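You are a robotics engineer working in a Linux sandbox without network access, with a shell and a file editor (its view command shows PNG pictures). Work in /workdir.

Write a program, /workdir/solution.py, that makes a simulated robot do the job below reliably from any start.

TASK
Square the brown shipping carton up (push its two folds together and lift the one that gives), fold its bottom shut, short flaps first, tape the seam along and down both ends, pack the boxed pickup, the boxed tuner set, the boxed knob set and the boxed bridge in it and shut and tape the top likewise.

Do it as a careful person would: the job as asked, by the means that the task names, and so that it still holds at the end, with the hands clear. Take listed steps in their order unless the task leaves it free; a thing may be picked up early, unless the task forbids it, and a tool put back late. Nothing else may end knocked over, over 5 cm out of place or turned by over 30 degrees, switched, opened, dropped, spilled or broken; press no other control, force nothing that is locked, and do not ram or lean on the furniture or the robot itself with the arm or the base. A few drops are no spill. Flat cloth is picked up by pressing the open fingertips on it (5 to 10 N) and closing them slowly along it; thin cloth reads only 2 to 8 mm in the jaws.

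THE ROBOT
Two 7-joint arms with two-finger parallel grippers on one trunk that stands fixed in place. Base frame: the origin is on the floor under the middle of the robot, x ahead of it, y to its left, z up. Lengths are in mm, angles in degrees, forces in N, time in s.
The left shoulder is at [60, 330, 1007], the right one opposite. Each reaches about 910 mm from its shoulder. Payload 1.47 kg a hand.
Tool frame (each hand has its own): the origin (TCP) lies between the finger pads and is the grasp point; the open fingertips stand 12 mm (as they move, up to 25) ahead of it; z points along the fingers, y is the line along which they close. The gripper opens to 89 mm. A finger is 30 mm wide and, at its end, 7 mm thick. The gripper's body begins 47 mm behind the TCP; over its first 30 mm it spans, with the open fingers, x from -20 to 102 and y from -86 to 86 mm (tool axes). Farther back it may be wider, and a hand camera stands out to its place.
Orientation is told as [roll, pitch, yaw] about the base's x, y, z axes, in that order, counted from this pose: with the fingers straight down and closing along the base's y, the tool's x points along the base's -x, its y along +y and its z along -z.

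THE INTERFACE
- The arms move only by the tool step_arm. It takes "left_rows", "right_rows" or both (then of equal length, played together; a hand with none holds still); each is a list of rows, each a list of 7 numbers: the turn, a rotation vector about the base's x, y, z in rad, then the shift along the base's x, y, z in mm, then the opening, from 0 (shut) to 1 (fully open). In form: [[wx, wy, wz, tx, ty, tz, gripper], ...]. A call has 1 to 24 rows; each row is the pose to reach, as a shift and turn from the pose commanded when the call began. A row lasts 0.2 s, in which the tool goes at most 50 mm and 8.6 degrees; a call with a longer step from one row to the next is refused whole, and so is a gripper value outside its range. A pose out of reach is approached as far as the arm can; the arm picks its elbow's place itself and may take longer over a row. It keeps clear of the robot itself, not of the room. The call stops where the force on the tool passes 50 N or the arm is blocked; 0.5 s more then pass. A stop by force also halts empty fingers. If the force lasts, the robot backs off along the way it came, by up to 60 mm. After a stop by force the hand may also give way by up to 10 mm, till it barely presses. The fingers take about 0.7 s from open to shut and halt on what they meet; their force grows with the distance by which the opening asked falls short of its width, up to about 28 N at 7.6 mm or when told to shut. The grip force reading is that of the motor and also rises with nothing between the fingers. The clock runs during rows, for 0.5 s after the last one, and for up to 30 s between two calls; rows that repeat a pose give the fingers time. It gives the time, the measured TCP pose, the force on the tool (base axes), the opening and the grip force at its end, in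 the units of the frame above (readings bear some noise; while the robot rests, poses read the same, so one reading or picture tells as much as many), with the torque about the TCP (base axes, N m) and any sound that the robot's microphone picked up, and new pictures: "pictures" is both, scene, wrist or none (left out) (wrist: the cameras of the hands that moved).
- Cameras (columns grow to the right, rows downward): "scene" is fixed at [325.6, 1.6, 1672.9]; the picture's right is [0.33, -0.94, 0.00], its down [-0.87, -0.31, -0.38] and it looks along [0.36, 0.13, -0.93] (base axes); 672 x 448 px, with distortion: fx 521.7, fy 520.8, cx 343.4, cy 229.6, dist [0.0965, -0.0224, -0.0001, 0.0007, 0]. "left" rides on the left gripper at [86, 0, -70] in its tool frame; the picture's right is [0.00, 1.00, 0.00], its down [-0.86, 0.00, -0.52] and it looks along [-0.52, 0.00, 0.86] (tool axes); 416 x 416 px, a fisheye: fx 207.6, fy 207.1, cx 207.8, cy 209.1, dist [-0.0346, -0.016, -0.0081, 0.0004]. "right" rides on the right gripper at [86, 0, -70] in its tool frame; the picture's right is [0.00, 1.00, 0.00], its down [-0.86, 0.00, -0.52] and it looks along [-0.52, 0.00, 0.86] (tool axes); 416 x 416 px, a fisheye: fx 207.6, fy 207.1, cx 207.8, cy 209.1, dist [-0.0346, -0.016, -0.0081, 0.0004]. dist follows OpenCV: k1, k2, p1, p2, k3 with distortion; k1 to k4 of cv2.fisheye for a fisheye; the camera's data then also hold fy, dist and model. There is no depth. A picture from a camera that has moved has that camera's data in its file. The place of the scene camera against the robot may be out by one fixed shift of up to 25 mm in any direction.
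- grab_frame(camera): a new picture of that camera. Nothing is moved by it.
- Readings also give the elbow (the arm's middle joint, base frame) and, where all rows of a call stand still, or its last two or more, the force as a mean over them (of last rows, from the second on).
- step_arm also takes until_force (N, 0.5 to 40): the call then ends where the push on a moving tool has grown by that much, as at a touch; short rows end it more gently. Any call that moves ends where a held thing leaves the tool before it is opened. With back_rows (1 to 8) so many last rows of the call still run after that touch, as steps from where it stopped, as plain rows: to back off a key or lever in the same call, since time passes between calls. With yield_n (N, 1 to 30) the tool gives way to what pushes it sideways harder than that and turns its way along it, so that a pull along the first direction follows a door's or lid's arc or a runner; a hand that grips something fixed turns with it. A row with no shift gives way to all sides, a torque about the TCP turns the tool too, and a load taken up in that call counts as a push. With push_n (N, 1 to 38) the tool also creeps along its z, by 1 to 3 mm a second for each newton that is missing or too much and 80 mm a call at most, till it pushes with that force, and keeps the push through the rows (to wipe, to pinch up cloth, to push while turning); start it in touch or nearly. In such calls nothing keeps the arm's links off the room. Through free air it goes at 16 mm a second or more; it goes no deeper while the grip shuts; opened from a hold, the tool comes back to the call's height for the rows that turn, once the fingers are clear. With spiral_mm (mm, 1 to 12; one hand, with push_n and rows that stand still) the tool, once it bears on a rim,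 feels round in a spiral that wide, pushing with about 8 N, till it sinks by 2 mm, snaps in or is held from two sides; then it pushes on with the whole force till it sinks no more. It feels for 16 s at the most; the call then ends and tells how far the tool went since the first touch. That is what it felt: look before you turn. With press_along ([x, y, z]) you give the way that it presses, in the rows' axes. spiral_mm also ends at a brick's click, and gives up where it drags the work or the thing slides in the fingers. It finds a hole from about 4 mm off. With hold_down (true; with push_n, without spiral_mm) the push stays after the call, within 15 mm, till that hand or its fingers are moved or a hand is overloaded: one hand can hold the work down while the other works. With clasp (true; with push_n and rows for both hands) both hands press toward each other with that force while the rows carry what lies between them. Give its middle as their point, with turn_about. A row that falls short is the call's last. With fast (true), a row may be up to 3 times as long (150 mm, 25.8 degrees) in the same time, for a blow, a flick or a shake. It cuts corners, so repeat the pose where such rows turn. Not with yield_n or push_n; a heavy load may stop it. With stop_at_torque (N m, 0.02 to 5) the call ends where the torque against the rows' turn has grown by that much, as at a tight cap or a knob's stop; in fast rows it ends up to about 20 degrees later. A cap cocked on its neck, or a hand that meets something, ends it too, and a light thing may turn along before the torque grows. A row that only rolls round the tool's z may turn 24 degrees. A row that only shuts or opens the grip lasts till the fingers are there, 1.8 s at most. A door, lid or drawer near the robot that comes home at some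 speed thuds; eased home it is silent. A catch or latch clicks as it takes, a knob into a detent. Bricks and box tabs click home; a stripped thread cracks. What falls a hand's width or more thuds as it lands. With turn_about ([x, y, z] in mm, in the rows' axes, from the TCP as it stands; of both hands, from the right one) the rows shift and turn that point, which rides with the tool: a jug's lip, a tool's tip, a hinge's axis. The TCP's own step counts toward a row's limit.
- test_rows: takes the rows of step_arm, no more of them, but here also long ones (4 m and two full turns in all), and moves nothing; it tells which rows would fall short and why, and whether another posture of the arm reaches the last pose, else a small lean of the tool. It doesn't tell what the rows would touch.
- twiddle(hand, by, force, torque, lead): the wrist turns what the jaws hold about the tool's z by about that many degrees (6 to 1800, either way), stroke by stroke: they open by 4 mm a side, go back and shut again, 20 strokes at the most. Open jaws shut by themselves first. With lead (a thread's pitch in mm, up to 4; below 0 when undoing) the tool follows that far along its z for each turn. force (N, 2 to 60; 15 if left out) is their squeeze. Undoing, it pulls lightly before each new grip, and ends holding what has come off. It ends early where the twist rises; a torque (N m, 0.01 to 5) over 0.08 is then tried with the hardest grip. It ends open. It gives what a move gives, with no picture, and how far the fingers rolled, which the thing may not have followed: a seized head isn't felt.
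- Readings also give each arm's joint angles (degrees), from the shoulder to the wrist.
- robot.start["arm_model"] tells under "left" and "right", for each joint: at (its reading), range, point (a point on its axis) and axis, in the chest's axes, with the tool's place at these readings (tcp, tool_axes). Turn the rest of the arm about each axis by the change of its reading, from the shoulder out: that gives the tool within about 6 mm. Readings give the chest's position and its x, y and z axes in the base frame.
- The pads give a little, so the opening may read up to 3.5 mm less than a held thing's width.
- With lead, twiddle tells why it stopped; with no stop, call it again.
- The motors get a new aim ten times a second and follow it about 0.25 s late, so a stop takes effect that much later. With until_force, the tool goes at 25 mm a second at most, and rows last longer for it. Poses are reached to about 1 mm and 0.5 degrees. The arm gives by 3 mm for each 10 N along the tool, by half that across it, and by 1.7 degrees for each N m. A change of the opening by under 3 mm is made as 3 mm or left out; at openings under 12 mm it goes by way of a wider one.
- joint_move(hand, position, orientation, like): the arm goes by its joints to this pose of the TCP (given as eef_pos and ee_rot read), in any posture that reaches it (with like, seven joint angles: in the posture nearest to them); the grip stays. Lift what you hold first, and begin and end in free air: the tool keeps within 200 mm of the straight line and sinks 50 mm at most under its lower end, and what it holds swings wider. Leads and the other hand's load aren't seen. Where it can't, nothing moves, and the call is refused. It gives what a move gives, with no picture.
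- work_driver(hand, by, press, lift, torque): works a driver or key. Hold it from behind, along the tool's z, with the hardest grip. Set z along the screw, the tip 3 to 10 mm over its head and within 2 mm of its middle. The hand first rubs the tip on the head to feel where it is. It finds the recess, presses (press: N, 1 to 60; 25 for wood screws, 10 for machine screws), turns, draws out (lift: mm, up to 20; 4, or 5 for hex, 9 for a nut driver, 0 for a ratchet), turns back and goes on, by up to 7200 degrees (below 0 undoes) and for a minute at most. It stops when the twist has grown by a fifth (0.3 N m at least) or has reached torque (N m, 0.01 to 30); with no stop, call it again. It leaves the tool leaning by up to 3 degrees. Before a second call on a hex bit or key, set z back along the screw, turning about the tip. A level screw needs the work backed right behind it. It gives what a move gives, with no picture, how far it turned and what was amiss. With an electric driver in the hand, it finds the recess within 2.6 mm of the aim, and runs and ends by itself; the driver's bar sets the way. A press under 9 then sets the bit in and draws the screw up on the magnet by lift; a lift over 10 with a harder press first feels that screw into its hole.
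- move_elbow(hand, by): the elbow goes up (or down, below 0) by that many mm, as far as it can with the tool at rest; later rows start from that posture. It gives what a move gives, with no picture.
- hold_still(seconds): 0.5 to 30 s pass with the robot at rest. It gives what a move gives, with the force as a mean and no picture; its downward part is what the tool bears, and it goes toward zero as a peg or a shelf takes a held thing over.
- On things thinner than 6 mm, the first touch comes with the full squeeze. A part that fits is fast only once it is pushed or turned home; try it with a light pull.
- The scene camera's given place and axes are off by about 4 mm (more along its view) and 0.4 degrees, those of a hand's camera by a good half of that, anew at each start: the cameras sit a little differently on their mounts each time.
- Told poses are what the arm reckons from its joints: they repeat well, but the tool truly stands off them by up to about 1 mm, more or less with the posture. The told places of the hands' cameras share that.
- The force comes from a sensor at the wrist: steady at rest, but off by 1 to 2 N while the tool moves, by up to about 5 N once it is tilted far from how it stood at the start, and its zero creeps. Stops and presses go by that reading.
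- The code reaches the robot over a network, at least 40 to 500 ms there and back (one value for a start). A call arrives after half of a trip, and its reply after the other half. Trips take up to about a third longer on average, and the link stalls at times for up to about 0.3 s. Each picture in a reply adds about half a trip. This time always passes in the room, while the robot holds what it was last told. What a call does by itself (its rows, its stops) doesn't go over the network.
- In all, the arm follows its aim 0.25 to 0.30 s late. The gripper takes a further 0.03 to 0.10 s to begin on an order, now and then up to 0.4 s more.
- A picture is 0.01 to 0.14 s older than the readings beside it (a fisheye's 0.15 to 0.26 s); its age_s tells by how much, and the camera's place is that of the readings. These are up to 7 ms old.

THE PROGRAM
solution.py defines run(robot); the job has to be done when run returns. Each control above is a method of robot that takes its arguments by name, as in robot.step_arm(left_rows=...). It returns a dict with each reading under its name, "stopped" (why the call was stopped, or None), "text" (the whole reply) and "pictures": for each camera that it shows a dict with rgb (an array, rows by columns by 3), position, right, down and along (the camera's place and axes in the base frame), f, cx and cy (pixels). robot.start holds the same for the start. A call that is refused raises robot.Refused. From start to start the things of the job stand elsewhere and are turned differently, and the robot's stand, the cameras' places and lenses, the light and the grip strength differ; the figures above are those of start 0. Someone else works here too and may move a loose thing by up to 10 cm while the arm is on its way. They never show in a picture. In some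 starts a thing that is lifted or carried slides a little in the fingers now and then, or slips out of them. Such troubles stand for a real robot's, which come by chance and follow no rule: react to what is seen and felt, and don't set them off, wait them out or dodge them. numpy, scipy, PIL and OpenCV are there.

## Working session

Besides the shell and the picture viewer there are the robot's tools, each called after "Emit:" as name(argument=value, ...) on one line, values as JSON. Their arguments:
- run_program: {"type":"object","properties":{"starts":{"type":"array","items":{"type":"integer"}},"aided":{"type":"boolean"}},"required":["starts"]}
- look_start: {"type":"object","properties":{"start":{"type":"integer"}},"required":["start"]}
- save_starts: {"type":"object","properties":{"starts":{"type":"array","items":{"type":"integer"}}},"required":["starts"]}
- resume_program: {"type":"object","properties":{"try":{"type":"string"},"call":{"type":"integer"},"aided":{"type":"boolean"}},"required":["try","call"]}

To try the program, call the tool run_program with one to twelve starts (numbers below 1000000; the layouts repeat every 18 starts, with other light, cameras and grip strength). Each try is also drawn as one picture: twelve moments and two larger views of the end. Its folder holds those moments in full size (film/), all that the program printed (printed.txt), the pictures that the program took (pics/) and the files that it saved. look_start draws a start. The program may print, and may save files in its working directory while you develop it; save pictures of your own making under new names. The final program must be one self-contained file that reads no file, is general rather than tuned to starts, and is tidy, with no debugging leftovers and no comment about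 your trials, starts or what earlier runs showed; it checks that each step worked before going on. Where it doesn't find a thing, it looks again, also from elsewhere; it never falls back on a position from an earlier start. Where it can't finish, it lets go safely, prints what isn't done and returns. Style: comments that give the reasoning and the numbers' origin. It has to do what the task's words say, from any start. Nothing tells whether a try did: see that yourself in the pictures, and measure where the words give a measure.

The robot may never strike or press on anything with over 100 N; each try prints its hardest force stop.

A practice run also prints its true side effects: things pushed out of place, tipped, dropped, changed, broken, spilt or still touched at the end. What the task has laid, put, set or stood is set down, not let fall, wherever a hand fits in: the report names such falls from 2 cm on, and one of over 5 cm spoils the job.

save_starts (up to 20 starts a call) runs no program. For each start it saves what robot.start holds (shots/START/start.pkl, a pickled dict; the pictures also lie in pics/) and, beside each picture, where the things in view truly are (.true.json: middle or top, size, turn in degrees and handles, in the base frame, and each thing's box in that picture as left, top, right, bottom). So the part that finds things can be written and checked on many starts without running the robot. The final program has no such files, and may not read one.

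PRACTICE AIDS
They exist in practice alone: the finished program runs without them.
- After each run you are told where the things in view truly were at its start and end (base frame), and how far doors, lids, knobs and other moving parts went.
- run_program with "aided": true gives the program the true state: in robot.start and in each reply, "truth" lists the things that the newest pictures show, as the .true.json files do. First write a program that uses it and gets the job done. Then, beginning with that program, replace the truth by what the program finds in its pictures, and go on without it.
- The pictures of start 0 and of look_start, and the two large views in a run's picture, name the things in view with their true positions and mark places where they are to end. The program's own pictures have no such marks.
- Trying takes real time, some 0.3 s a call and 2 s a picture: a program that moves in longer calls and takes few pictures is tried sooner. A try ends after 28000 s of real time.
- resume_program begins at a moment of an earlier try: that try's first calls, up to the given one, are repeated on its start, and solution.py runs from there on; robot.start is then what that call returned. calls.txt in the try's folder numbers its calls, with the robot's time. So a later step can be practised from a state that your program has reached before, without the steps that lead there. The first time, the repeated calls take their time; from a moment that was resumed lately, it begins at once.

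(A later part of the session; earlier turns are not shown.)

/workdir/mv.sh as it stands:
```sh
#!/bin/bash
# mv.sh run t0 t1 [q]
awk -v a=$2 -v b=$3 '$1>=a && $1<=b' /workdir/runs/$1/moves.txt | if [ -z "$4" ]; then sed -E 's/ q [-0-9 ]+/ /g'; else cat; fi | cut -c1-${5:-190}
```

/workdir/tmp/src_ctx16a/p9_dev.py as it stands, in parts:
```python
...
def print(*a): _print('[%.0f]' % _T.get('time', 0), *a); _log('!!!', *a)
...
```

```bash
cd /workdir && cat runs/073_start518/printed.txt; sed -n 28,50p runs/073_start518/calls.txt | cut -c1-260; ls runs/073_start518 runs/073_start518/film; cat src/p9_dev.py; cat dry.py | head -120
```

```text
Trying to square the carton up: the left hand fell short of its pose.
Trying to square the carton up: not to be seen: carton.
Trying to square the carton up: not to be seen: carton.
Trying to square the carton up: not to be seen: carton.
Trying to square the carton up: not to be seen: carton.
Trying to square the carton up: not to be seen: carton.
Trying to square the carton up: not to be seen: carton.
Trying to square the carton up: not to be seen: carton.
Stopped: eight tries to square the carton up failed. Not done: square the carton up; fold the short bottom flaps; fold the long bottom flaps; tape the bottom; put the gun back; turn the carton over; pack the pickup; pack the tuner set; pack the knob set; pack the bridge; fold the short top flaps; fold the long top flaps; tape the top; put the gun back.
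28 45.1 s step_arm
29 46.0 s step_arm
30 49.2 s step_arm
31 50.6 s step_arm
32 54.5 s step_arm
33 56.5 s step_arm
34 58.1 s step_arm
35 60.5 s step_arm
36 62.0 s step_arm
37 64.2 s step_arm
38 67.6 s step_arm
39 69.2 s step_arm
40 74.2 s step_arm
41 75.7 s step_arm
42 77.3 s step_arm
43 78.7 s step_arm
44 79.5 s step_arm
45 81.0 s step_arm
46 81.8 s step_arm
47 83.2 s step_arm
48 84.0 s step_arm
49 85.9 s joint_move
50 90.4 s joint_move
runs/073_start518:
calls.txt
film
film.png
pics
printed.txt
solution.py

runs/073_start518/film:
00_0s.png
01_26s.png
02_44s.png
03_62s.png
04_80s.png
05_99s.png
06_120s.png
07_149s.png
08_186s.png
09_231s.png
10_276s.png
11_322s.png


# ---- dev only: logs against the truth
import json, sys, time as _time
CN = 'brown shipping carton'
_T = {}
def _log(*a): open('dev.txt', 'a').write(' '.join(map(str, a)) + '\n')
def _who():
    f = sys._getframe(2); names = []
    while f:
        if isinstance(f.f_locals.get('self'), Job) and f.f_code.co_name not in ('attempt', 'achieve', '<genexpr>', '<listcomp>', '<setcomp>'): names.append(f.f_code.co_name)
        f = f.f_back
    return '.'.join(names[::-1])
def _picture(self, hand):
    o = self.robot.grab_frame(camera=hand); self.arms.now = {**self.arms.now, **o}; c = o['pictures'][hand]
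    tr = o.get('truth') or []
    if isinstance(tr, dict): tr = tr.get('things', [])
    for t in tr: _T[t['name']] = t
    open('views.jsonl', 'a').write(json.dumps(dict(tag=_who(), cam=hand, position=list(map(float, c['position'])), truth=tr,
        now={k: v for k, v in self.arms.now.items() if k.startswith(('left_', 'right_', 'time'))})) + '\n')
    _T['time'] = self.arms.now['time']
    return c
Eyes.picture = _picture
def _err(a, b, period=360):
    d = (a.c - b.c) @ b.R; return '%+.1f %+.1f %+.1f' % (d[0], d[1], wrap(a.yaw - b.yaw, period))
def _angles():
    return ' '.join(f"{n[22:].replace(' flap','').replace('bottom','B').replace('top','T').replace(' wall','W').replace(' ','')}={t['now']:.0f}"
                    for n, t in sorted(_T.items()) if n.startswith(CN) and 'now' in t and abs(t['now']) >= 1.5 and 'back wall' not in n and 'right wall' not in n)
def _true(kind, r, a):
    T = _T
    if kind == 'find_flat':
        t = T[CN + ' back wall']; v = -unit(t['axis']); c = np.array(t['centre']) + 75 * np.cross(Z, v); t = Place(c[0], c[1], 740, bearing(v))
    if kind == 'find_gun':
        t = T['red tape gun']; t = Place(*(np.array(t['centre']) + turn(Z, t['yaw']) @ (-42, -17, 0))[:2], 769, t['yaw'])
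    if kind == 'find_box':
        t = T['boxed ' + a[2]]; t = Place(*t['centre'], t['yaw'])
    if kind == 'find_carton':
        q = T[CN]; yaw = wrap(q['yaw'], 180); P = Place(0, 0, 0, yaw); ins = np.array(T[CN + ' inside']['top']); rc = np.array(q['centre'])
        c = rc + 76.5 * np.sign((ins - rc) @ P.u) * P.u; t = Place(c[0], c[1], rc[2], yaw)
        return (f"err {_err(r[0], t)}" if r else f'true {t}') + f" z{rc[2]:.0f} tilt{q['tilt']} {_angles()}"
    return f'err {_err(r, t)}' if r else f'true {t}'
_best = best_of; _scores = []
def best_of(fits, least):
    fits = list(fits); _scores[:] = sorted((round(float(s), 2) for _, s in fits), reverse=True)[:3]
    if sys._getframe(1).f_code.co_name == 'packed':
        b = max(fits, key=lambda f: f[1])[0]; t = _T.get('boxed ' + b.name)
        _log('   packed', b.name, _scores, t and (_err(b, Place(*t['centre'], t['yaw']), 180), t['centre'][2], t['tilt']))
    return _best(fits, least)
def _wrap(kind):
    f = globals()[kind]
    def g(*a, **k):
        t0 = _time.process_time(); r = f(*a, **k)
        try: tr = _true(kind, r, a)
        except Exception as e: tr = ''
        shown = (r[0], list(r[1].values())[::2]) if kind == 'find_carton' and r else r
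        _log(f"{_T.get('time', 0):.0f} {_who()} {kind[5:] if kind[:4] == 'find' else kind}", a[2] if kind == 'find_box' else a[3] if kind == 'flap_angle' else '', shown, _scores if kind[:4] == 'find' else '', tr, 't%.1f' % (_time.process_time() - t0))
        return r
    globals()[kind] = g
for _k in ('find_flat', 'find_gun', 'find_box', 'find_carton', 'flap_angle', 'tape_shows'): _wrap(_k)
_seat = Eyes.gun_seat
def _gun_seat(self, last):
    s = _seat(self, last); tr = ''
    if 'red tape gun' in _T:
        t = _T['red tape gun']; p, R = self.arms.pose('right')[:2]
        C = R.T @ (np.array(t['centre']) - p); H = R.T @ (np.array(t['handles'][0]) - p)
        d = math.degrees(math.atan2((C - H)[2], (C - H)[0])); Rg = turn(Y, -d); pg = C - Rg @ (42, C[1], 0)
        tr = f'true {pg.round(1)} {d:.1f} y{C[1]:.1f} roller err ' + (str((s.p + s.R @ ROLLER - pg - Rg @ ROLLER).round(1)) if s else '')
    _log(f"{_T['time']:.0f}   seat", s and s.p.round(1), _scores[:1], tr)
    return s
Eyes.gun_seat = _gun_seat
_send = Arms._send
def _logged(self, rows, until):
    try:
        return _send(self, rows, until)
    finally:
        f = sys._getframe(1)
        while f.f_code.co_name in ('move', 'both', 'grip', 'through', '_restore', '<lambda>', 'press'): f = f.f_back
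        o = self.now; j = lambda v, n=0: ' '.join(f'{x:.{n}f}' for x in v)
        s = f"{o['time']:.1f} {f.f_code.co_name}:{f.f_lineno}"
        for h in rows[0]: s += f" |{h[0]} {j(o[h + '_eef_pos'])} F {j(o[h + '_ft_force'], 1)} w{o[h + '_grip_width']:.0f}/{o[h + '_grip_force']:.0f} q {j(o[h + '_joint angles'])}"
        open('moves.txt', 'a').write(s + ' ' + str(o.get('heard') or '') + ' ' + (o['stopped'] or '')[:75] + '\n')
Arms._send = _logged
_print = print
def print(*a): _print('[%.0f]' % _T.get('time', 0), *a); _log('!!!', *a)
_achieve = Job.achieve
def _ach(self, what, how, check):
    _log('==', what, self.arms.now['time'])
    _achieve(self, what, how, check)
Job.achieve = _ach
"""kinematic dry run of the sources with nominal eyes"""
import sys, types, numpy as np, math, os, json, glob
import ik, lay, arms_gap
from scipy.spatial.transform import Rotation as Rot
S=types.ModuleType('S'); SRC=''.join(open('src/'+f+'.py').read() for f in 'p0_head p1a_fit p1b_find p2_plan p3_steps p4_run'.split())
open('tmp/drysrc.py','w').write(SRC); exec(compile(SRC,'tmp/drysrc.py','exec'),S.__dict__)
GAP=15; H=('left','right'); D=np.diag([-1.,1,-1]); CN='brown shipping carton'
def track(h,q,p,R):
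    for k in range(12):
        p0,R0,P,W,J=ik.jac(h,q); e=np.r_[(p-p0)/1000,ik.rv(R@R0.T)]
        if np.abs(e).max()<2e-4: break
        dq=J.T@np.linalg.solve(J@J.T+1e-4*np.eye(6),e); dq*=min(1,.06/np.abs(dq).max()); q=np.clip(q+dq,np.maximum(ik.LO,[-9,-9,-9,.4,-9,-9,-9]),ik.HI)
    return q
class Fake:
    class Refused(Exception): pass
    def __init__(s):
        s.q={'left':np.radians([73.8,-21.9,-61.1,114.5,-19.6,77.2,-160.9]),'right':np.radians([46.2,-15.1,-8.1,115.7,-2.1,79.2,-141.1])}
        s.cmd={h:ik.fk(h,s.q[h])[:2] for h in H}; s.g={h:1 for h in H}; s.t=0; s.start=s.o(); s.worst={}; s.calls=0
    def o(s):
        o=dict(time=s.t,stopped=None,text='heard: rip snap',heard='rip snap')
        for h in H:
            p,R=s.cmd[h]
            o.update({h+'_eef_pos':p,h+'_ee_rot':Rot.from_matrix(R@D).as_euler('xyz',degrees=True),h+'_ft_force':[0,0,0],h+'_grip_width':max(22,89*s.g[h]+3*(38<89*s.g[h]<47)),h+'_grip_force':20,h+'_joint angles':np.degrees(s.q[h])})
        return o
    def where(s):
        f=sys._getframe(2)
        while f.f_code.co_name in ('move','both','grip','through','_restore','_send','_call','<lambda>','rise','travel','approach'): f=f.f_back
        return f'{f.f_code.co_name}:{f.f_lineno}'
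    def step_arm(s,until_force=None,**kw):
        w=s.where(); s.calls+=1; c0=dict(s.cmd); n=len(next(iter(kw.values())))
        for i in range(n):
            for h in H:
                if h+'_rows' not in kw: continue
                r=kw[h+'_rows'][i]; p,R=c0[h][0]+r[3:6],Rot.from_rotvec(r[:3]).as_matrix()@c0[h][1]
                assert np.linalg.norm(p-s.cmd[h][0])<=50 and np.degrees(np.linalg.norm(ik.rv(R@s.cmd[h][1].T)))<8.6 and 0<=r[6]<=1,(w,r)
                st=S.stretch(h,S.Pose(p,R))
                if st>636: s.worst[(w,h[0],'stretch')]=max(s.worst.get((w,h[0],'stretch'),(0,)),(round(st),))
                q=track(h,s.q[h],p,R); err=np.linalg.norm(ik.fk(h,q)[0]-p); jump=np.degrees(np.abs(q-s.q[h]).max())
                Q=np.degrees(q); m=np.minimum(Q-np.degrees(ik.LO),np.degrees(ik.HI)-Q); m[3]=min(m[3],Q[3]-25)
                if m.min()<6 or err>1 or jump>36:
                    k=(w,h[0]); v=(round(m.min()),f'j{m.argmin()+1}',round(err),round(jump),Q.round().astype(int).tolist())
                    if k not in s.worst or v<s.worst[k]: s.worst[k]=v
                if os.environ.get('V','~') in w: print(w,h[0],p.round(),Q.round(),round(st),round(err))
                s.q[h]=q; s.cmd[h]=p,R; s.g[h]=r[6]
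            if i%2==0:
                P=[S.hand_outline(S.Pose(*s.cmd[h],s.g[h])) for h in H]; d=np.linalg.norm(P[0][:,None]-P[1],axis=2).min()
                if d<16: s.worst[(w,'hands')]=min(s.worst.get((w,'hands'),(99,)),(round(d),))
                g=arms_gap.gap(s.q['left'],s.q['right'])
                if g[0]<GAP: s.worst[(w,'arms')]=min(s.worst.get((w,'arms'),(99,)),g)
                b=s.job and s.job.bench
                if b and b.gun and w.split(':')[0] in('quarter_turn','turn_over','slide_carton','square_up','fold_short_flaps','fold','crease','look','hold_shut','square','slide_flat','park','taped'):
                    for h,pts in zip(H,P):
                        G={'gun':S.Place(*b.gun.at(78,26),0).gap(pts,50,50,29),'gun2':b.gun.gap(pts,150,14,20),'table':pts[18:,2].min()-740}
                        for nm,pl in b.boxes.items(): G[nm]=pl.gap(pts,*pl.size/2)
                        for nm,g in G.items():
                            if g<8: s.worst[(w,h[0],nm)]=min(s.worst.get((w,h[0],nm),(99,)),(round(g),))
        s.t+=.5+.2*n
        return s.o()
    def joint_move(s,hand,position,orientation,like):
        p,R=np.array(position),Rot.from_euler('xyz',orientation,degrees=True).as_matrix()@D
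        s.q[hand]=ik.track(hand,np.radians(like),[(p,R)],n=6); s.cmd[hand]=p,R; s.t+=2
        return s.o()
def layout(n):
    T=lay.layout(n)
    for f in glob.glob(f'runs/*_start{n}/views.jsonl'):
        for l in list(open(f))[:5]:
            for t in json.loads(l)['truth']: T.setdefault(t['name'],t)
    return T
O=dict(S.__dict__)
def go(n,moved=None,drops=()):
    T=layout(n)
    if 'wound copper coil' not in T or 'red tape gun' not in T or any('boxed '+k not in T for k in S.BOXES): print(n,'incomplete'); return
    S.__dict__.update(O); W={}
    t=T[CN+' back wall']; v=-S.unit(t['axis']); c=np.array(t['centre'])+75*np.cross(S.Z,v); W['flat']=S.Place(c[0],c[1],740,S.bearing(v))
    t=T['red tape gun']; W['gun']=S.Place(*(np.array(t['centre'])+S.turn(S.Z,t['yaw'])@(-42,-17,0))[:2],769,t['yaw'])
    for k in S.BOXES: t=T['boxed '+k]; W[k]=S.Box(k,S.BOXES[k][0],True,S.Place(*t['centre'],t['yaw']))
    coil=T['wound copper coil']['centre']; mat=S.Place(coil[0]-40,coil[1]-500,740,0)
    class E:
        def __init__(s,*a): pass
        view=views=lambda s,*a:[0,0]
        calibrate=lambda s,h:0
        gun_seat=lambda s,last:S.Pose(2*S.Z,np.eye(3))
    S.Eyes=E; S.press=lambda *a,**k:0.
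    S.find_mat=lambda v:mat; S.find_leaflet=lambda v,m:S.Place(max(mat.c[0]+265,*(W[k].c[0]+70 for k in S.BOXES)),0,740,0)
    S.find_flat=lambda *a:W['flat']; S.find_gun=lambda *a:W['gun']; S.find_box=lambda v,a,k,*x,**y:W[k]
    S.find_carton=lambda v,last,st:(S.Place(*last.c,last.yaw),st[-1] if len(st)!=2 or st[-1] is S.SHUT else st[0])
    S.flap_angle=lambda v,c,a,k:50 if sys._getframe(2).f_code.co_name=='creased' else 0
    S.tape_shows=lambda *a:True; S.fit_box=lambda v,g,*a:(g,1)
    def slide_flat(arms,flat,goal): O['slide_flat'](arms,flat,goal); print('    flat',flat,'->',goal); W['flat']=S.Place(*goal.c,goal.yaw+(180 if W['flat'].e[0]<0 else 0))
    def slide_box(arms,hand,a,b):
        O['slide_box'](arms,hand,a,b); k=min(S.BOXES,key=lambda k:np.linalg.norm(W[k].c-a.p)); W[k]=W[k].at_place(S.Place(*(W[k].c+b.p-a.p),W[k].yaw)); print('    pull',k,hand,(b.p-a.p).round())
    def slide_carton(arms,a,b): O['slide_carton'](arms,a,b); print('    shift',a,b)
    S.slide_flat,S.slide_box,S.slide_carton=slide_flat,slide_box,slide_carton
    r=Fake(); print('#### start',n)
    class J(O['Job']):
        def __init__(s,rb): super().__init__(rb); rb.job=s
        def pack(s,name):
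            if moved and name==moved[0]: W[name]=W[name].at_place(S.Place(*(W[name].c+(*moved[1],0)),W[name].yaw)); moved[0]=None
            super().pack(name)
    S.Job=J; drops=list(drops)
    class G(O['Gun']):
        def lift_off(s):
            super().lift_off()
            if drops:
                d=drops.pop(0); print('    drop',d)
                if d=='slid': s.seat=S.Pose(85*S.X,np.eye(3)); raise S.Trouble('slid')
                W['gun']=S.Place(d[1],d[2],769,d[3]); s.arms.holding['right']=None; raise S.Dropped('dropped',W['gun'].c)
        def relay(s,grasp,a,b):
            print('    relay',a,b,round(S.math.degrees(S.math.acos(-grasp.R[2,2])))); super().relay(grasp,a,b); W['gun']=b
        def put_back(s): super().put_back(); W['gun']=s.home
    S.Gun=G
    S.run(r)
    print('    site',r.job.site,'time',round(r.t),'calls',r.calls)
    for k,v in r.worst.items(): print('    !',*k,*v)
if __name__=='__main__':
    for n in map(int,sys.argv[1:]): go(n)
```

```bash
cd /workdir && cat > solution.py <<'E'
def run(robot):
    print(robot.start['text'][:1500])
E
```

```text
(no output)
```

Emit:
resume_program(try="073_start518", call=39)

```text
start 518: the program ran to its end; ended at 69 s after 0 calls; force stops 0; side effects: order is still touched; order back is still touched; picture: runs/075_start518/film.png
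truly, at the start (base frame, mm): boxed pickup middle [705.0, 253.0, 758.0], turned -5.0 degrees; brown shipping carton inside top [484.0, 194.0, 818.0], turned -114.0 degrees; boxed tuner set middle [712.0, -35.0, 757.0], turned -177.0 degrees; boxed knob set middle [775.0, 82.0, 755.0], turned -47.0 degrees; boxed bridge middle [749.0, -136.0, 754.0], turned 140.0 degrees; brown shipping carton left wall middle [537.0, 204.0, 748.0], turned to 2.0 degrees (shut 90.0, open 0.0); brown shipping carton left bottom flap middle [459.0, 238.0, 748.0], turned to 0.0 degrees (shut 90.0, open 0.0); brown shipping carton left top flap middle [615.0, 170.0, 748.0], turned to 0.0 degrees (shut 90.0, open 0.0); brown shipping carton front bottom flap middle [444.0, 212.0, 742.0], turned to 0.0 degrees (shut 90.0, open 0.0); wound copper coil middle [605.0, 500.0, 746.0], turned -90.0 degrees; flat ceramic magnet middle [655.0, 500.0, 743.0], turned -90.0 degrees; brown shipping carton front top flap middle [607.0, 140.0, 742.0], turned to 0.0 degrees (shut 90.0, open 0.0); steel pole piece middle [811.0, 452.0, 756.0], turned -90.0 degrees; steel pole piece middle [811.0, 484.0, 756.0], turned -90.0 degrees; steel pole piece middle [843.0, 452.0, 756.0], turned -90.0 degrees; brown shipping carton back wall middle [465.0, 39.0, 751.0], turned to 178.0 degrees (shut 90.0, open 0.0)
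truly, at the end (base frame, mm): brown shipping carton middle [507.0, 212.0, 849.0], turned -96.0 degrees; boxed pickup middle [708.0, 263.0, 758.0], turned -19.0 degrees; brown shipping carton inside top [454.0, 140.0, 851.0], turned -96.0 degrees; boxed tuner set middle [712.0, -35.0, 757.0], turned -177.0 degrees; boxed knob set middle [775.0, 82.0, 755.0], turned -47.0 degrees; boxed bridge middle [749.0, -136.0, 754.0], turned 140.0 degrees; brown shipping carton back wall middle [491.0, 59.0, 849.0], turned to 92.0 degrees (shut 90.0, open 0.0); brown shipping carton front bottom flap middle [418.0, 221.0, 849.0], turned to 0.0 degrees (shut 90.0, open 0.0); brown shipping carton back top flap middle [579.0, 50.0, 849.0], turned to 0.0 degrees (shut 90.0, open 0.0); brown shipping carton back bottom flap middle [402.0, 69.0, 849.0], turned to 0.0 degrees (shut 90.0, open 0.0); brown shipping carton front top flap middle [595.0, 203.0, 849.0], turned to 0.0 degrees (shut 90.0, open 0.0); brown shipping carton left wall middle [499.0, 139.0, 956.0], turned to 88.0 degrees (shut 90.0, open 0.0); brown shipping carton right wall middle [498.0, 132.0, 742.0], turned to 88.0 degrees (shut 90.0, open 0.0); brown shipping carton left bottom flap middle [415.0, 148.0, 956.0], turned to 0.0 degrees (shut 90.0, open 0.0); brown shipping carton left top flap middle [583.0, 130.0, 956.0], turned to -0.0 degrees (shut 90.0, open 0.0); brown shipping carton right top flap middle [583.0, 123.0, 742.0], turned to 0.0 degrees (shut 90.0, open 0.0)
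truly, parts that move: brown shipping carton left wall turns from 90 (shut) to 0 (open) degrees: 2 at the start, 2 to 135 on the way, 88 at the end; brown shipping carton left bottom flap turns from 90 (shut) to 0 (open) degrees: 0 at the start, 0 to 0 on the way, 0 at the end; brown shipping carton left top flap turns from 90 (shut) to 0 (open) degrees: 0 at the start, -0.1 to 0 on the way, -0 at the end; brown shipping carton front bottom flap turns from 90 (shut) to 0 (open) degrees: 0 at the start, 0 to 0 on the way, 0 at the end; brown shipping carton front top flap turns from 90 (shut) to 0 (open) degrees: 0 at the start, 0 to 0 on the way, 0 at the end; brown shipping carton back wall turns from 90 (shut) to 0 (open) degrees: 178 at the start, 45 to 178 on the way, 92 at the end; brown shipping carton back bottom flap turns from 90 (shut) to 0 (open) degrees: 0 at the start, 0 to 0 on the way, 0 at the end; brown shipping carton back top flap turns from 90 (shut) to 0 (open) degrees: 0 at the start, 0 to 0 on the way, 0 at the end
time: 69.2
left_eef_pos: [505.8, 237.8, 858.1]
left_ee_rot: [29.4, -31.3, -111.6]
left_ft_force: [1.7, 7.3, 0.0]
left_ft_torque: [0.11, 0.03, 0.05]
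left_grip_width: 62.1
left_grip_force: 0.5
left_joint angles: [17.7, 2.3, -18.0, 141.2, 71.1, 40.3, 18.2]
left_elbow: [123.0, 327.0, 1298.0]
right_eef_pos: [489.1, 32.4, 849.0]
right_ee_rot: [-38.8, -47.8, 115.1]
right_ft_force: [-1.4, -6.7, 1.7]
right_ft_torque: [-0.15, 0.06, 0.26]
right_grip_width: 62.8
right_grip_force: 2.4
right_joint angles: [-37.5, 77.1, 86.8, 135.2, 48.6, -33.4, 29.7]
right_elbow: [318.9, -463.0, 1070.1]
left joints allow a turn about the tool's z of: [190.0, -150.0]
right joints allow a turn about the tool's z of: [180.0, -340.0]
chest position: [-0.0, 0.1, 1007.2]
chest axes: [[1.0, 0.0, 0.0], [0.0, 1.0, 0.0], [0.0, 0.0, 1.0]]
```

Emit:
resume_program(try="073_start518", call=41)

```text
start 518: the program ran to its end; ended at 76 s after 0 calls; force stops 0; side effects: order is still touched; order back is still touched; picture: runs/076_start518/film.png
truly, at the start (base frame, mm): boxed pickup middle [705.0, 253.0, 758.0], turned -5.0 degrees; brown shipping carton inside top [484.0, 194.0, 818.0], turned -114.0 degrees; boxed tuner set middle [712.0, -35.0, 757.0], turned -177.0 degrees; boxed knob set middle [775.0, 82.0, 755.0], turned -47.0 degrees; boxed bridge middle [749.0, -136.0, 754.0], turned 140.0 degrees; brown shipping carton left wall middle [537.0, 204.0, 748.0], turned to 2.0 degrees (shut 90.0, open 0.0); brown shipping carton left bottom flap middle [459.0, 238.0, 748.0], turned to 0.0 degrees (shut 90.0, open 0.0); brown shipping carton left top flap middle [615.0, 170.0, 748.0], turned to 0.0 degrees (shut 90.0, open 0.0); brown shipping carton front bottom flap middle [444.0, 212.0, 742.0], turned to 0.0 degrees (shut 90.0, open 0.0); wound copper coil middle [605.0, 500.0, 746.0], turned -90.0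 degrees; flat ceramic magnet middle [655.0, 500.0, 743.0], turned -90.0 degrees; brown shipping carton front top flap middle [607.0, 140.0, 742.0], turned to 0.0 degrees (shut 90.0, open 0.0); steel pole piece middle [811.0, 452.0, 756.0], turned -90.0 degrees; steel pole piece middle [811.0, 484.0, 756.0], turned -90.0 degrees; steel pole piece middle [843.0, 452.0, 756.0], turned -90.0 degrees; brown shipping carton back wall middle [465.0, 39.0, 751.0], turned to 178.0 degrees (shut 90.0, open 0.0)
truly, at the end (base frame, mm): brown shipping carton middle [457.0, 137.0, 866.0], turned 176.0 degrees; boxed pickup middle [708.0, 263.0, 758.0], turned -19.0 degrees; brown shipping carton inside top [452.0, 60.0, 911.0], turned 176.0 degrees; boxed tuner set middle [712.0, -35.0, 757.0], turned -177.0 degrees; boxed knob set middle [775.0, 82.0, 755.0], turned -47.0 degrees; boxed bridge middle [749.0, -136.0, 754.0], turned 140.0 degrees; brown shipping carton back wall middle [443.0, -16.0, 866.0], turned to 91.0 degrees (shut 90.0, open 0.0); brown shipping carton back bottom flap middle [443.0, -16.0, 955.0], turned to 0.0 degrees (shut 90.0, open 0.0); brown shipping carton front bottom flap middle [457.0, 137.0, 955.0], turned to 0.0 degrees (shut 90.0, open 0.0); brown shipping carton front top flap middle [457.0, 137.0, 778.0], turned to 0.1 degrees (shut 90.0, open 0.0); brown shipping carton back top flap middle [443.0, -16.0, 778.0], turned to -0.0 degrees (shut 90.0, open 0.0); brown shipping carton left wall middle [557.0, 52.0, 866.0], turned to 89.0 degrees (shut 90.0, open 0.0); brown shipping carton right wall middle [344.0, 69.0, 866.0], turned to 89.0 degrees (shut 90.0, open 0.0); brown shipping carton left bottom flap middle [557.0, 52.0, 951.0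], turned to 0.0 degrees (shut 90.0, open 0.0); brown shipping carton left top flap middle [557.0, 52.0, 782.0], turned to -0.0 degrees (shut 90.0, open 0.0); brown shipping carton right bottom flap middle [344.0, 69.0, 951.0], turned to 0.0 degrees (shut 90.0, open 0.0)
truly, parts that move: brown shipping carton left wall turns from 90 (shut) to 0 (open) degrees: 2 at the start, 2 to 89 on the way, 89 at the end; brown shipping carton left bottom flap turns from 90 (shut) to 0 (open) degrees: 0 at the start, 0 to 0 on the way, 0 at the end; brown shipping carton left top flap turns from 90 (shut) to 0 (open) degrees: 0 at the start, 0 to 0 on the way, -0 at the end; brown shipping carton front bottom flap turns from 90 (shut) to 0 (open) degrees: 0 at the start, 0 to 0 on the way, 0 at the end; brown shipping carton front top flap turns from 90 (shut) to 0 (open) degrees: 0 at the start, 0 to 0.1 on the way, 0.1 at the end; brown shipping carton back wall turns from 90 (shut) to 0 (open) degrees: 178 at the start, 91 to 178 on the way, 91 at the end; brown shipping carton back top flap turns from 90 (shut) to 0 (open) degrees: 0 at the start, 0 to 0 on the way, -0 at the end; brown shipping carton back bottom flap turns from 90 (shut) to 0 (open) degrees: 0 at the start, 0 to 0 on the way, 0 at the end
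time: 75.7
left_eef_pos: [469.3, 161.3, 868.9]
left_ee_rot: [-69.0, -13.9, -63.3]
left_ft_force: [0.3, 8.7, 4.1]
left_ft_torque: [-0.06, 0.07, -0.23]
left_grip_width: 62.8
left_grip_force: 2.5
left_joint angles: [13.0, 48.2, -14.7, 80.2, 42.1, 117.6, 99.2]
left_elbow: [309.0, 286.0, 1164.0]
right_eef_pos: [449.2, -42.3, 869.0]
right_ee_rot: [69.0, -14.7, 51.6]
right_ft_force: [-0.5, -7.9, 5.3]
right_ft_torque: [-0.07, -0.06, 0.57]
right_grip_width: 62.8
right_grip_force: 2.3
right_joint angles: [-4.3, 94.2, 84.8, 42.1, 159.9, -95.3, -24.7]
right_elbow: [354.9, -300.0, 981.1]
left joints allow a turn about the tool's z of: [340.0, -80.0]
right joints allow a turn about the tool's z of: [200.0, -150.0]
chest position: [-0.2, 0.1, 1007.2]
chest axes: [[1.0, 0.0, 0.0002], [0.0, 1.0, 0.0], [-0.0002, 0.0, 1.0]]
```

```bash
cd /workdir && ./mv.sh 074_start518 40 85 q 260
```

```text
41.9 square:1912 |l 513 312 783 F -0.2 0.4 -0.2 w62/0 q 21 16 -18 132 9 34 80 |r 478 -94 784 F 0.2 -0.2 0.0 w62/0 q 12 20 17 126 -10 36 132  
43.3 square_up:1260 |l 513 312 763 F 0.1 -0.1 0.1 w62/0 q 20 19 -17 132 11 31 79 |r 478 -94 764 F 0.2 0.0 -0.2 w62/0 q 13 22 16 126 -11 33 133  
45.1 square_up:1269 |l 512 302 766 F 1.4 23.1 2.5 w62/0 q 22 19 -18 132 9 31 82 |r 480 -84 763 F -3.3 -23.2 3.8 w62/1 q 15 24 15 123 -12 35 134  
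46.0 square_up:1269 |l 512 303 766 F 0.5 29.3 4.6 w62/1 q 23 19 -18 132 9 31 83 |r 480 -84 762 F -5.4 -30.3 6.6 w62/2 q 16 24 15 123 -12 36 134  
46.8 square_up:1269 |l 512 302 766 F 1.5 34.2 5.0 w62/1 q 23 19 -19 132 9 31 83 |r 481 -84 762 F -5.2 -34.5 7.2 w63/2 q 16 24 15 122 -12 36 134  
50.0 square_up:1274 |l 511 300 793 F 2.1 33.1 2.9 w62/0 q 24 15 -20 132 6 35 85 |r 481 -83 787 F -4.4 -33.9 3.4 w62/1 q 16 22 16 122 -11 40 134  
51.5 square_up:1283 |l 512 299 802 F 2.3 26.3 3.3 w62/1 q 24 13 -20 132 6 36 85 |r 481 -80 799 F -2.6 -27.7 4.7 w62/1 q 15 20 16 122 -10 41 133  
55.3 square_up:1284 |l 511 287 955 F -0.2 4.2 1.4 w62/0 q 20 -2 -19 121 13 62 79 |r 496 110 888 F 0.2 -4.0 -2.7 w62/0 q 23 29 23 97 -4 48 141  
57.5 square_up:1288 |l 507 240 968 F -0.6 0.6 2.3 w62/0 q 22 -3 -16 120 13 63 85 |r 490 52 817 F 0.0 -0.7 -0.2 w62/0 q -3 30 42 123 22 15 107  
59.1 square_up:1290 |l 506 230 970 F -0.7 0.4 4.7 w62/1 q 23 -3 -15 120 13 62 86 |r 489 34 769 F 0.4 0.6 -1.0 w62/0 q -5 37 42 125 19 9 104  
61.5 square_up:1294 |l 507 237 947 F 0.1 0.0 0.0 w62/0 q 8 13 -24 119 59 87 44 |r 489 35 769 F 0.4 0.5 -1.1 w62/0 q -5 37 42 125 19 8 104  
63.0 square_up:1295 |l 507 237 932 F 0.0 -0.2 0.2 w62/0 q 8 15 -24 119 60 86 42 |r 489 35 769 F 0.3 0.5 -0.1 w62/0 q -5 37 42 125 19 9 104  
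65.2 square_up:1298 |r 487 9 784 F 0.3 0.6 -0.2 w62/0 q -11 33 46 128 20 10 102  
68.4 square_up:1302 |l 503 239 856 F -0.1 0.0 0.1 w62/0 q 18 2 -19 142 71 40 18 |r 487 18 851 F 0.7 1.2 0.4 w62/0 q -40 60 77 142 22 -24 64  
70.0 quarter_turn:1220 |l 503 237 857 F 0.8 6.0 -0.2 w62/1 q 19 2 -18 142 72 40 18 |r 489 31 850 F -0.8 -4.9 2.0 w63/1 q -37 60 76 140 22 -25 64  
74.9 quarter_turn:1224 |l 470 160 882 F 1.5 7.0 -1.3 w62/1 q 13 47 -15 80 42 119 100 |r 450 -43 882 F 0.4 -5.3 1.9 w62/2 q -28 51 52 99 23 80 131  
76.3 quarter_turn:1226 |l 470 160 868 F 0.3 8.3 3.1 w63/2 q 13 49 -15 80 42 118 99 |r 449 -43 868 F 0.3 -7.4 3.6 w63/2 q -27 53 50 99 23 80 130  
77.9 quarter_turn:1228 |l 472 186 867 F 0.2 -0.7 0.1 w62/0 q 11 50 -15 79 40 119 97 |r 445 -69 867 F 1.5 2.1 1.3 w62/0 q -30 51 50 102 23 81 128  
80.4 rise:1808 |l 472 186 1032 F 0.4 -0.5 0.1 w62/0 q 9 38 -15 71 44 134 110 |r 446 -69 1032 F 1.5 2.3 1.3 w62/0 q -37 37 60 97 31 94 138  
82.9 travel:1814 |l 460 160 1081 F 0.2 -0.5 0.3 w89/0 q 23 -12 -11 115 23 76 91 |r 440 -40 1081 F 0.3 0.6 -0.5 w89/0 q -44 -28 58 115 49 77 98  
```

Emit:
resume_program(try="073_start518", call=42)

```text
start 518: the program ran to its end; ended at 77 s after 0 calls; force stops 0; side effects: none; picture: runs/077_start518/film.png
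truly, at the start (base frame, mm): boxed pickup middle [705.0, 253.0, 758.0], turned -5.0 degrees; brown shipping carton inside top [484.0, 194.0, 818.0], turned -114.0 degrees; boxed tuner set middle [712.0, -35.0, 757.0], turned -177.0 degrees; boxed knob set middle [775.0, 82.0, 755.0], turned -47.0 degrees; boxed bridge middle [749.0, -136.0, 754.0], turned 140.0 degrees; brown shipping carton left wall middle [537.0, 204.0, 748.0], turned to 2.0 degrees (shut 90.0, open 0.0); brown shipping carton left bottom flap middle [459.0, 238.0, 748.0], turned to 0.0 degrees (shut 90.0, open 0.0); brown shipping carton left top flap middle [615.0, 170.0, 748.0], turned to 0.0 degrees (shut 90.0, open 0.0); brown shipping carton front bottom flap middle [444.0, 212.0, 742.0], turned to 0.0 degrees (shut 90.0, open 0.0); wound copper coil middle [605.0, 500.0, 746.0], turned -90.0 degrees; flat ceramic magnet middle [655.0, 500.0, 743.0], turned -90.0 degrees; brown shipping carton front top flap middle [607.0, 140.0, 742.0], turned to 0.0 degrees (shut 90.0, open 0.0); steel pole piece middle [811.0, 452.0, 756.0], turned -90.0 degrees; steel pole piece middle [811.0, 484.0, 756.0], turned -90.0 degrees; steel pole piece middle [843.0, 452.0, 756.0], turned -90.0 degrees; brown shipping carton back wall middle [465.0, 39.0, 751.0], turned to 178.0 degrees (shut 90.0, open 0.0)
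truly, at the end (base frame, mm): brown shipping carton middle [457.0, 136.0, 866.0], turned 175.0 degrees; boxed pickup middle [708.0, 263.0, 758.0], turned -19.0 degrees; brown shipping carton inside top [451.0, 60.0, 911.0], turned 175.0 degrees; boxed tuner set middle [712.0, -35.0, 757.0], turned -177.0 degrees; boxed knob set middle [775.0, 82.0, 755.0], turned -47.0 degrees; boxed bridge middle [749.0, -136.0, 754.0], turned 140.0 degrees; brown shipping carton back wall middle [442.0, -17.0, 866.0], turned to 91.1 degrees (shut 90.0, open 0.0); brown shipping carton front bottom flap middle [457.0, 136.0, 955.0], turned to 0.0 degrees (shut 90.0, open 0.0); brown shipping carton back bottom flap middle [442.0, -17.0, 955.0], turned to 0.0 degrees (shut 90.0, open 0.0); brown shipping carton back top flap middle [442.0, -17.0, 778.0], turned to 0.0 degrees (shut 90.0, open 0.0); brown shipping carton front top flap middle [457.0, 136.0, 778.0], turned to 0.0 degrees (shut 90.0, open 0.0); brown shipping carton left wall middle [556.0, 51.0, 866.0], turned to 88.9 degrees (shut 90.0, open 0.0); brown shipping carton right wall middle [343.0, 68.0, 866.0], turned to 88.9 degrees (shut 90.0, open 0.0); brown shipping carton left bottom flap middle [556.0, 51.0, 951.0], turned to 0.0 degrees (shut 90.0, open 0.0); brown shipping carton left top flap middle [556.0, 51.0, 782.0], turned to -0.0 degrees (shut 90.0, open 0.0); brown shipping carton right bottom flap middle [343.0, 69.0, 951.0], turned to 0.0 degrees (shut 90.0, open 0.0)
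truly, parts that move: brown shipping carton left wall turns from 90 (shut) to 0 (open) degrees: 2 at the start, 2 to 89 on the way, 88.9 at the end; brown shipping carton left bottom flap turns from 90 (shut) to 0 (open) degrees: 0 at the start, 0 to 0 on the way, 0 at the end; brown shipping carton left top flap turns from 90 (shut) to 0 (open) degrees: 0 at the start, 0 to 0 on the way, -0 at the end; brown shipping carton front bottom flap turns from 90 (shut) to 0 (open) degrees: 0 at the start, 0 to 0 on the way, 0 at the end; brown shipping carton front top flap turns from 90 (shut) to 0 (open) degrees: 0 at the start, 0 to 0.1 on the way, 0 at the end; brown shipping carton back wall turns from 90 (shut) to 0 (open) degrees: 178 at the start, 91 to 178 on the way, 91.1 at the end; brown shipping carton back top flap turns from 90 (shut) to 0 (open) degrees: 0 at the start, 0 to 0 on the way, 0 at the end; brown shipping carton back bottom flap turns from 90 (shut) to 0 (open) degrees: 0 at the start, 0 to 0 on the way, 0 at the end
time: 77.3
left_eef_pos: [471.5, 186.4, 867.4]
left_ee_rot: [-69.0, -14.1, -63.3]
left_ft_force: [0.3, -0.8, 0.0]
left_ft_torque: [0.04, 0.01, -0.1]
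left_grip_width: 62.1
left_grip_force: 0.0
left_joint angles: [10.9, 48.8, -15.3, 79.5, 40.3, 118.9, 97.1]
left_elbow: [312.0, 296.0, 1162.0]
right_eef_pos: [445.3, -68.3, 866.7]
right_ee_rot: [68.8, -14.4, 51.3]
right_ft_force: [1.7, 2.1, 1.3]
right_ft_torque: [-0.27, -0.02, 0.38]
right_grip_width: 62.1
right_grip_force: 0.0
right_joint angles: [-11.8, 93.6, 84.0, 51.9, 159.8, -92.7, -23.9]
right_elbow: [356.9, -339.0, 983.1]
left joints allow a turn about the tool's z of: [340.0, -90.0]
right joints allow a turn about the tool's z of: [200.0, -150.0]
chest position: [-0.0, 0.1, 1007.2]
chest axes: [[1.0, 0.0, 0.0], [0.0, 1.0, 0.0], [0.0, 0.0, 1.0]]
```

Emit:
resume_program(try="073_start518", call=44)

```text
start 518: the program ran to its end; ended at 80 s after 0 calls; force stops 0; side effects: none; picture: runs/078_start518/film.png
truly, at the start (base frame, mm): boxed pickup middle [705.0, 253.0, 758.0], turned -5.0 degrees; brown shipping carton inside top [484.0, 194.0, 818.0], turned -114.0 degrees; boxed tuner set middle [712.0, -35.0, 757.0], turned -177.0 degrees; boxed knob set middle [775.0, 82.0, 755.0], turned -47.0 degrees; boxed bridge middle [749.0, -136.0, 754.0], turned 140.0 degrees; brown shipping carton left wall middle [537.0, 204.0, 748.0], turned to 2.0 degrees (shut 90.0, open 0.0); brown shipping carton left bottom flap middle [459.0, 238.0, 748.0], turned to 0.0 degrees (shut 90.0, open 0.0); brown shipping carton left top flap middle [615.0, 170.0, 748.0], turned to 0.0 degrees (shut 90.0, open 0.0); brown shipping carton front bottom flap middle [444.0, 212.0, 742.0], turned to 0.0 degrees (shut 90.0, open 0.0); wound copper coil middle [605.0, 500.0, 746.0], turned -90.0 degrees; flat ceramic magnet middle [655.0, 500.0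, 743.0], turned -90.0 degrees; brown shipping carton front top flap middle [607.0, 140.0, 742.0], turned to 0.0 degrees (shut 90.0, open 0.0); steel pole piece middle [811.0, 452.0, 756.0], turned -90.0 degrees; steel pole piece middle [811.0, 484.0, 756.0], turned -90.0 degrees; steel pole piece middle [843.0, 452.0, 756.0], turned -90.0 degrees; brown shipping carton back wall middle [465.0, 39.0, 751.0], turned to 178.0 degrees (shut 90.0, open 0.0)
truly, at the end (base frame, mm): brown shipping carton middle [457.0, 136.0, 866.0], turned 175.0 degrees; boxed pickup middle [708.0, 263.0, 758.0], turned -19.0 degrees; brown shipping carton inside top [451.0, 60.0, 911.0], turned 175.0 degrees; boxed tuner set middle [712.0, -35.0, 757.0], turned -177.0 degrees; boxed knob set middle [775.0, 82.0, 755.0], turned -47.0 degrees; boxed bridge middle [749.0, -136.0, 754.0], turned 140.0 degrees; brown shipping carton back bottom flap middle [442.0, -17.0, 955.0], turned to 0.0 degrees (shut 90.0, open 0.0); brown shipping carton front bottom flap middle [457.0, 136.0, 955.0], turned to 0.0 degrees (shut 90.0, open 0.0); brown shipping carton back wall middle [442.0, -17.0, 866.0], turned to 91.1 degrees (shut 90.0, open 0.0); brown shipping carton left bottom flap middle [556.0, 51.0, 951.0], turned to 0.0 degrees (shut 90.0, open 0.0); brown shipping carton right bottom flap middle [343.0, 69.0, 951.0], turned to 0.0 degrees (shut 90.0, open 0.0); brown shipping carton left wall middle [556.0, 51.0, 866.0], turned to 88.9 degrees (shut 90.0, open 0.0); brown shipping carton right wall middle [343.0, 68.0, 866.0], turned to 88.9 degrees (shut 90.0, open 0.0); brown shipping carton back top flap middle [442.0, -17.0, 778.0], turned to 0.0 degrees (shut 90.0, open 0.0);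 brown shipping carton front top flap middle [457.0, 136.0, 778.0], turned to 0.0 degrees (shut 90.0, open 0.0); brown shipping carton left top flap middle [556.0, 51.0, 782.0], turned to -0.0 degrees (shut 90.0, open 0.0)
truly, parts that move: brown shipping carton left wall turns from 90 (shut) to 0 (open) degrees: 2 at the start, 2 to 89 on the way, 88.9 at the end; brown shipping carton left bottom flap turns from 90 (shut) to 0 (open) degrees: 0 at the start, 0 to 0 on the way, 0 at the end; brown shipping carton left top flap turns from 90 (shut) to 0 (open) degrees: 0 at the start, 0 to 0 on the way, -0 at the end; brown shipping carton front bottom flap turns from 90 (shut) to 0 (open) degrees: 0 at the start, 0 to 0 on the way, 0 at the end; brown shipping carton front top flap turns from 90 (shut) to 0 (open) degrees: 0 at the start, 0 to 0.1 on the way, 0 at the end; brown shipping carton back wall turns from 90 (shut) to 0 (open) degrees: 178 at the start, 91 to 178 on the way, 91.1 at the end; brown shipping carton back top flap turns from 90 (shut) to 0 (open) degrees: 0 at the start, 0 to 0 on the way, 0 at the end; brown shipping carton back bottom flap turns from 90 (shut) to 0 (open) degrees: 0 at the start, 0 to 0 on the way, 0 at the end
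time: 79.5
left_eef_pos: [471.3, 186.5, 999.6]
left_ee_rot: [-69.1, -14.1, -63.3]
left_ft_force: [0.3, -0.8, -0.1]
left_mean force: [0.32, -0.65, -0.07]
left_ft_torque: [0.05, 0.02, -0.11]
left_grip_width: 62.1
left_grip_force: 0.0
left_joint angles: [9.5, 38.7, -15.3, 74.8, 42.7, 130.7, 106.9]
left_elbow: [282.0, 306.9, 1203.9]
right_eef_pos: [445.1, -69.1, 977.5]
right_ee_rot: [68.8, -14.4, 51.4]
right_ft_force: [1.5, 2.2, 1.2]
right_mean force: [1.55, 2.15, 1.26]
right_ft_torque: [-0.26, -0.01, 0.38]
right_grip_width: 62.1
right_grip_force: 0.1
right_joint angles: [-12.0, 79.0, 78.4, 53.3, 174.9, -94.7, -19.9]
right_elbow: [354.2, -340.2, 1052.9]
left joints allow a turn about the tool's z of: [360.0, -80.0]
right joints allow a turn about the tool's z of: [190.0, -160.0]
chest position: [-0.0, 0.1, 1007.2]
chest axes: [[1.0, 0.0, 0.0], [0.0, 1.0, 0.0], [0.0, 0.0, 1.0]]
```

```bash
cd /workdir && sed -n 50,70p runs/073_start518/calls.txt | cut -c1-260; cat ik.py
```

```text
50 90.4 s joint_move
51 91.2 s step_arm
52 91.3 s grab_frame
53 91.4 s grab_frame
54 98.6 s step_arm
55 98.6 s grab_frame
56 98.8 s grab_frame
57 106.8 s step_arm
58 106.8 s grab_frame
59 106.9 s grab_frame
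60 113.5 s step_arm
61 113.5 s grab_frame
62 113.6 s grab_frame
63 119.7 s step_arm
64 119.8 s grab_frame
65 119.9 s grab_frame
66 127.1 s step_arm
67 127.2 s grab_frame
68 127.3 s grab_frame
69 135.0 s step_arm
70 135.1 s grab_frame
import numpy as np, math, json, glob, sys
sys.path.insert(0,'src')
from xlib import *
PTS=np.array([[0,0,0],[0,0,0],[0,0,293],[52.5,0,293],[-25,0,635.5],[-25,0,635.5],[-101,0,732.5]],float)
AX=np.array([Z,Y,Z,Y,Z,Y,Z]); TCP=A(-101,0,882.3); RT=np.diag([-1.,-1,1])
LO=np.radians([-175,-116,-175,-3,-175,-95,-175]); HI=np.radians([175,118,175,181,175,178,175])
def rod(a,t):
    K=np.array([[0,-a[2],a[1]],[a[2],0,-a[0]],[-a[1],a[0],0]]);return np.eye(3)+math.sin(t)*K+(1-math.cos(t))*K@K
def fk(h,q):
    sg=1 if h=='right' else -1; R=np.eye(3); o=A(60,-330*sg,1007); P=[];W=[]
    for i in range(7):
        a=AX[i]*(sg if i%2==0 else 1); p=o+R@PTS[i]; P.append(p); W.append(R@a)
        R=R@rod(a,q[i]); o=p-R@PTS[i]
    return o+R@TCP,R@RT,np.array(P),np.array(W)
def jac(h,q):
    p,R,P,W=fk(h,q); return p,R,P,W,np.vstack([np.cross(W,p-P).T/1000,W.T])
def track(h,q,path,bias=None,wt=np.ones(7),n=2):
    for p,R in path:
        for k in range(n+2):
            p0,R0_,P,W,J=jac(h,q); e=np.r_[(p-p0)/1000,rv(R@R0_.T)]
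            if k<n: e=e/(n-k)
            Jp=(J*wt).T@np.linalg.inv((J*wt)@J.T+1e-5*np.eye(6)); dq=Jp@e
            if bias and k<n: dq+=(np.eye(7)-Jp@J)@bias(h,q,P,W)/n
            q=q+dq
    return q
def cases():
    out=[]
    for f in sorted(glob.glob('runs/*/log.jsonl')):
        for l in open(f):
            d=json.loads(l)
            if d['name']!='step_arm' or d['o']['stopped']: continue
            for h in ('left','right'):
                if h+'_rows' in d['kw'] and len(d['kw'][h+'_rows'])>=6 and 'push_n' not in d['kw']:
                    q0=np.radians(d['before'][h]); p,R,_,_=fk(h,q0)
                    path=[(p+A(*r[3:6]),Rot.from_rotvec(r[:3]).as_matrix()@R) for r in d['kw'][h+'_rows']]
                    out.append((f[5:8],h,q0,path,np.radians(d['o'][h+'_joint angles'])))
    return out
if __name__=='__main__':
    np.set_printoptions(precision=0)
    for f,h,q0,path,q1 in cases():
        if np.abs(q1-q0).max()>0.25: print(f,h[0],len(path),np.degrees(q0),np.degrees(q1),np.degrees(track(h,q0,path)-q1))
```

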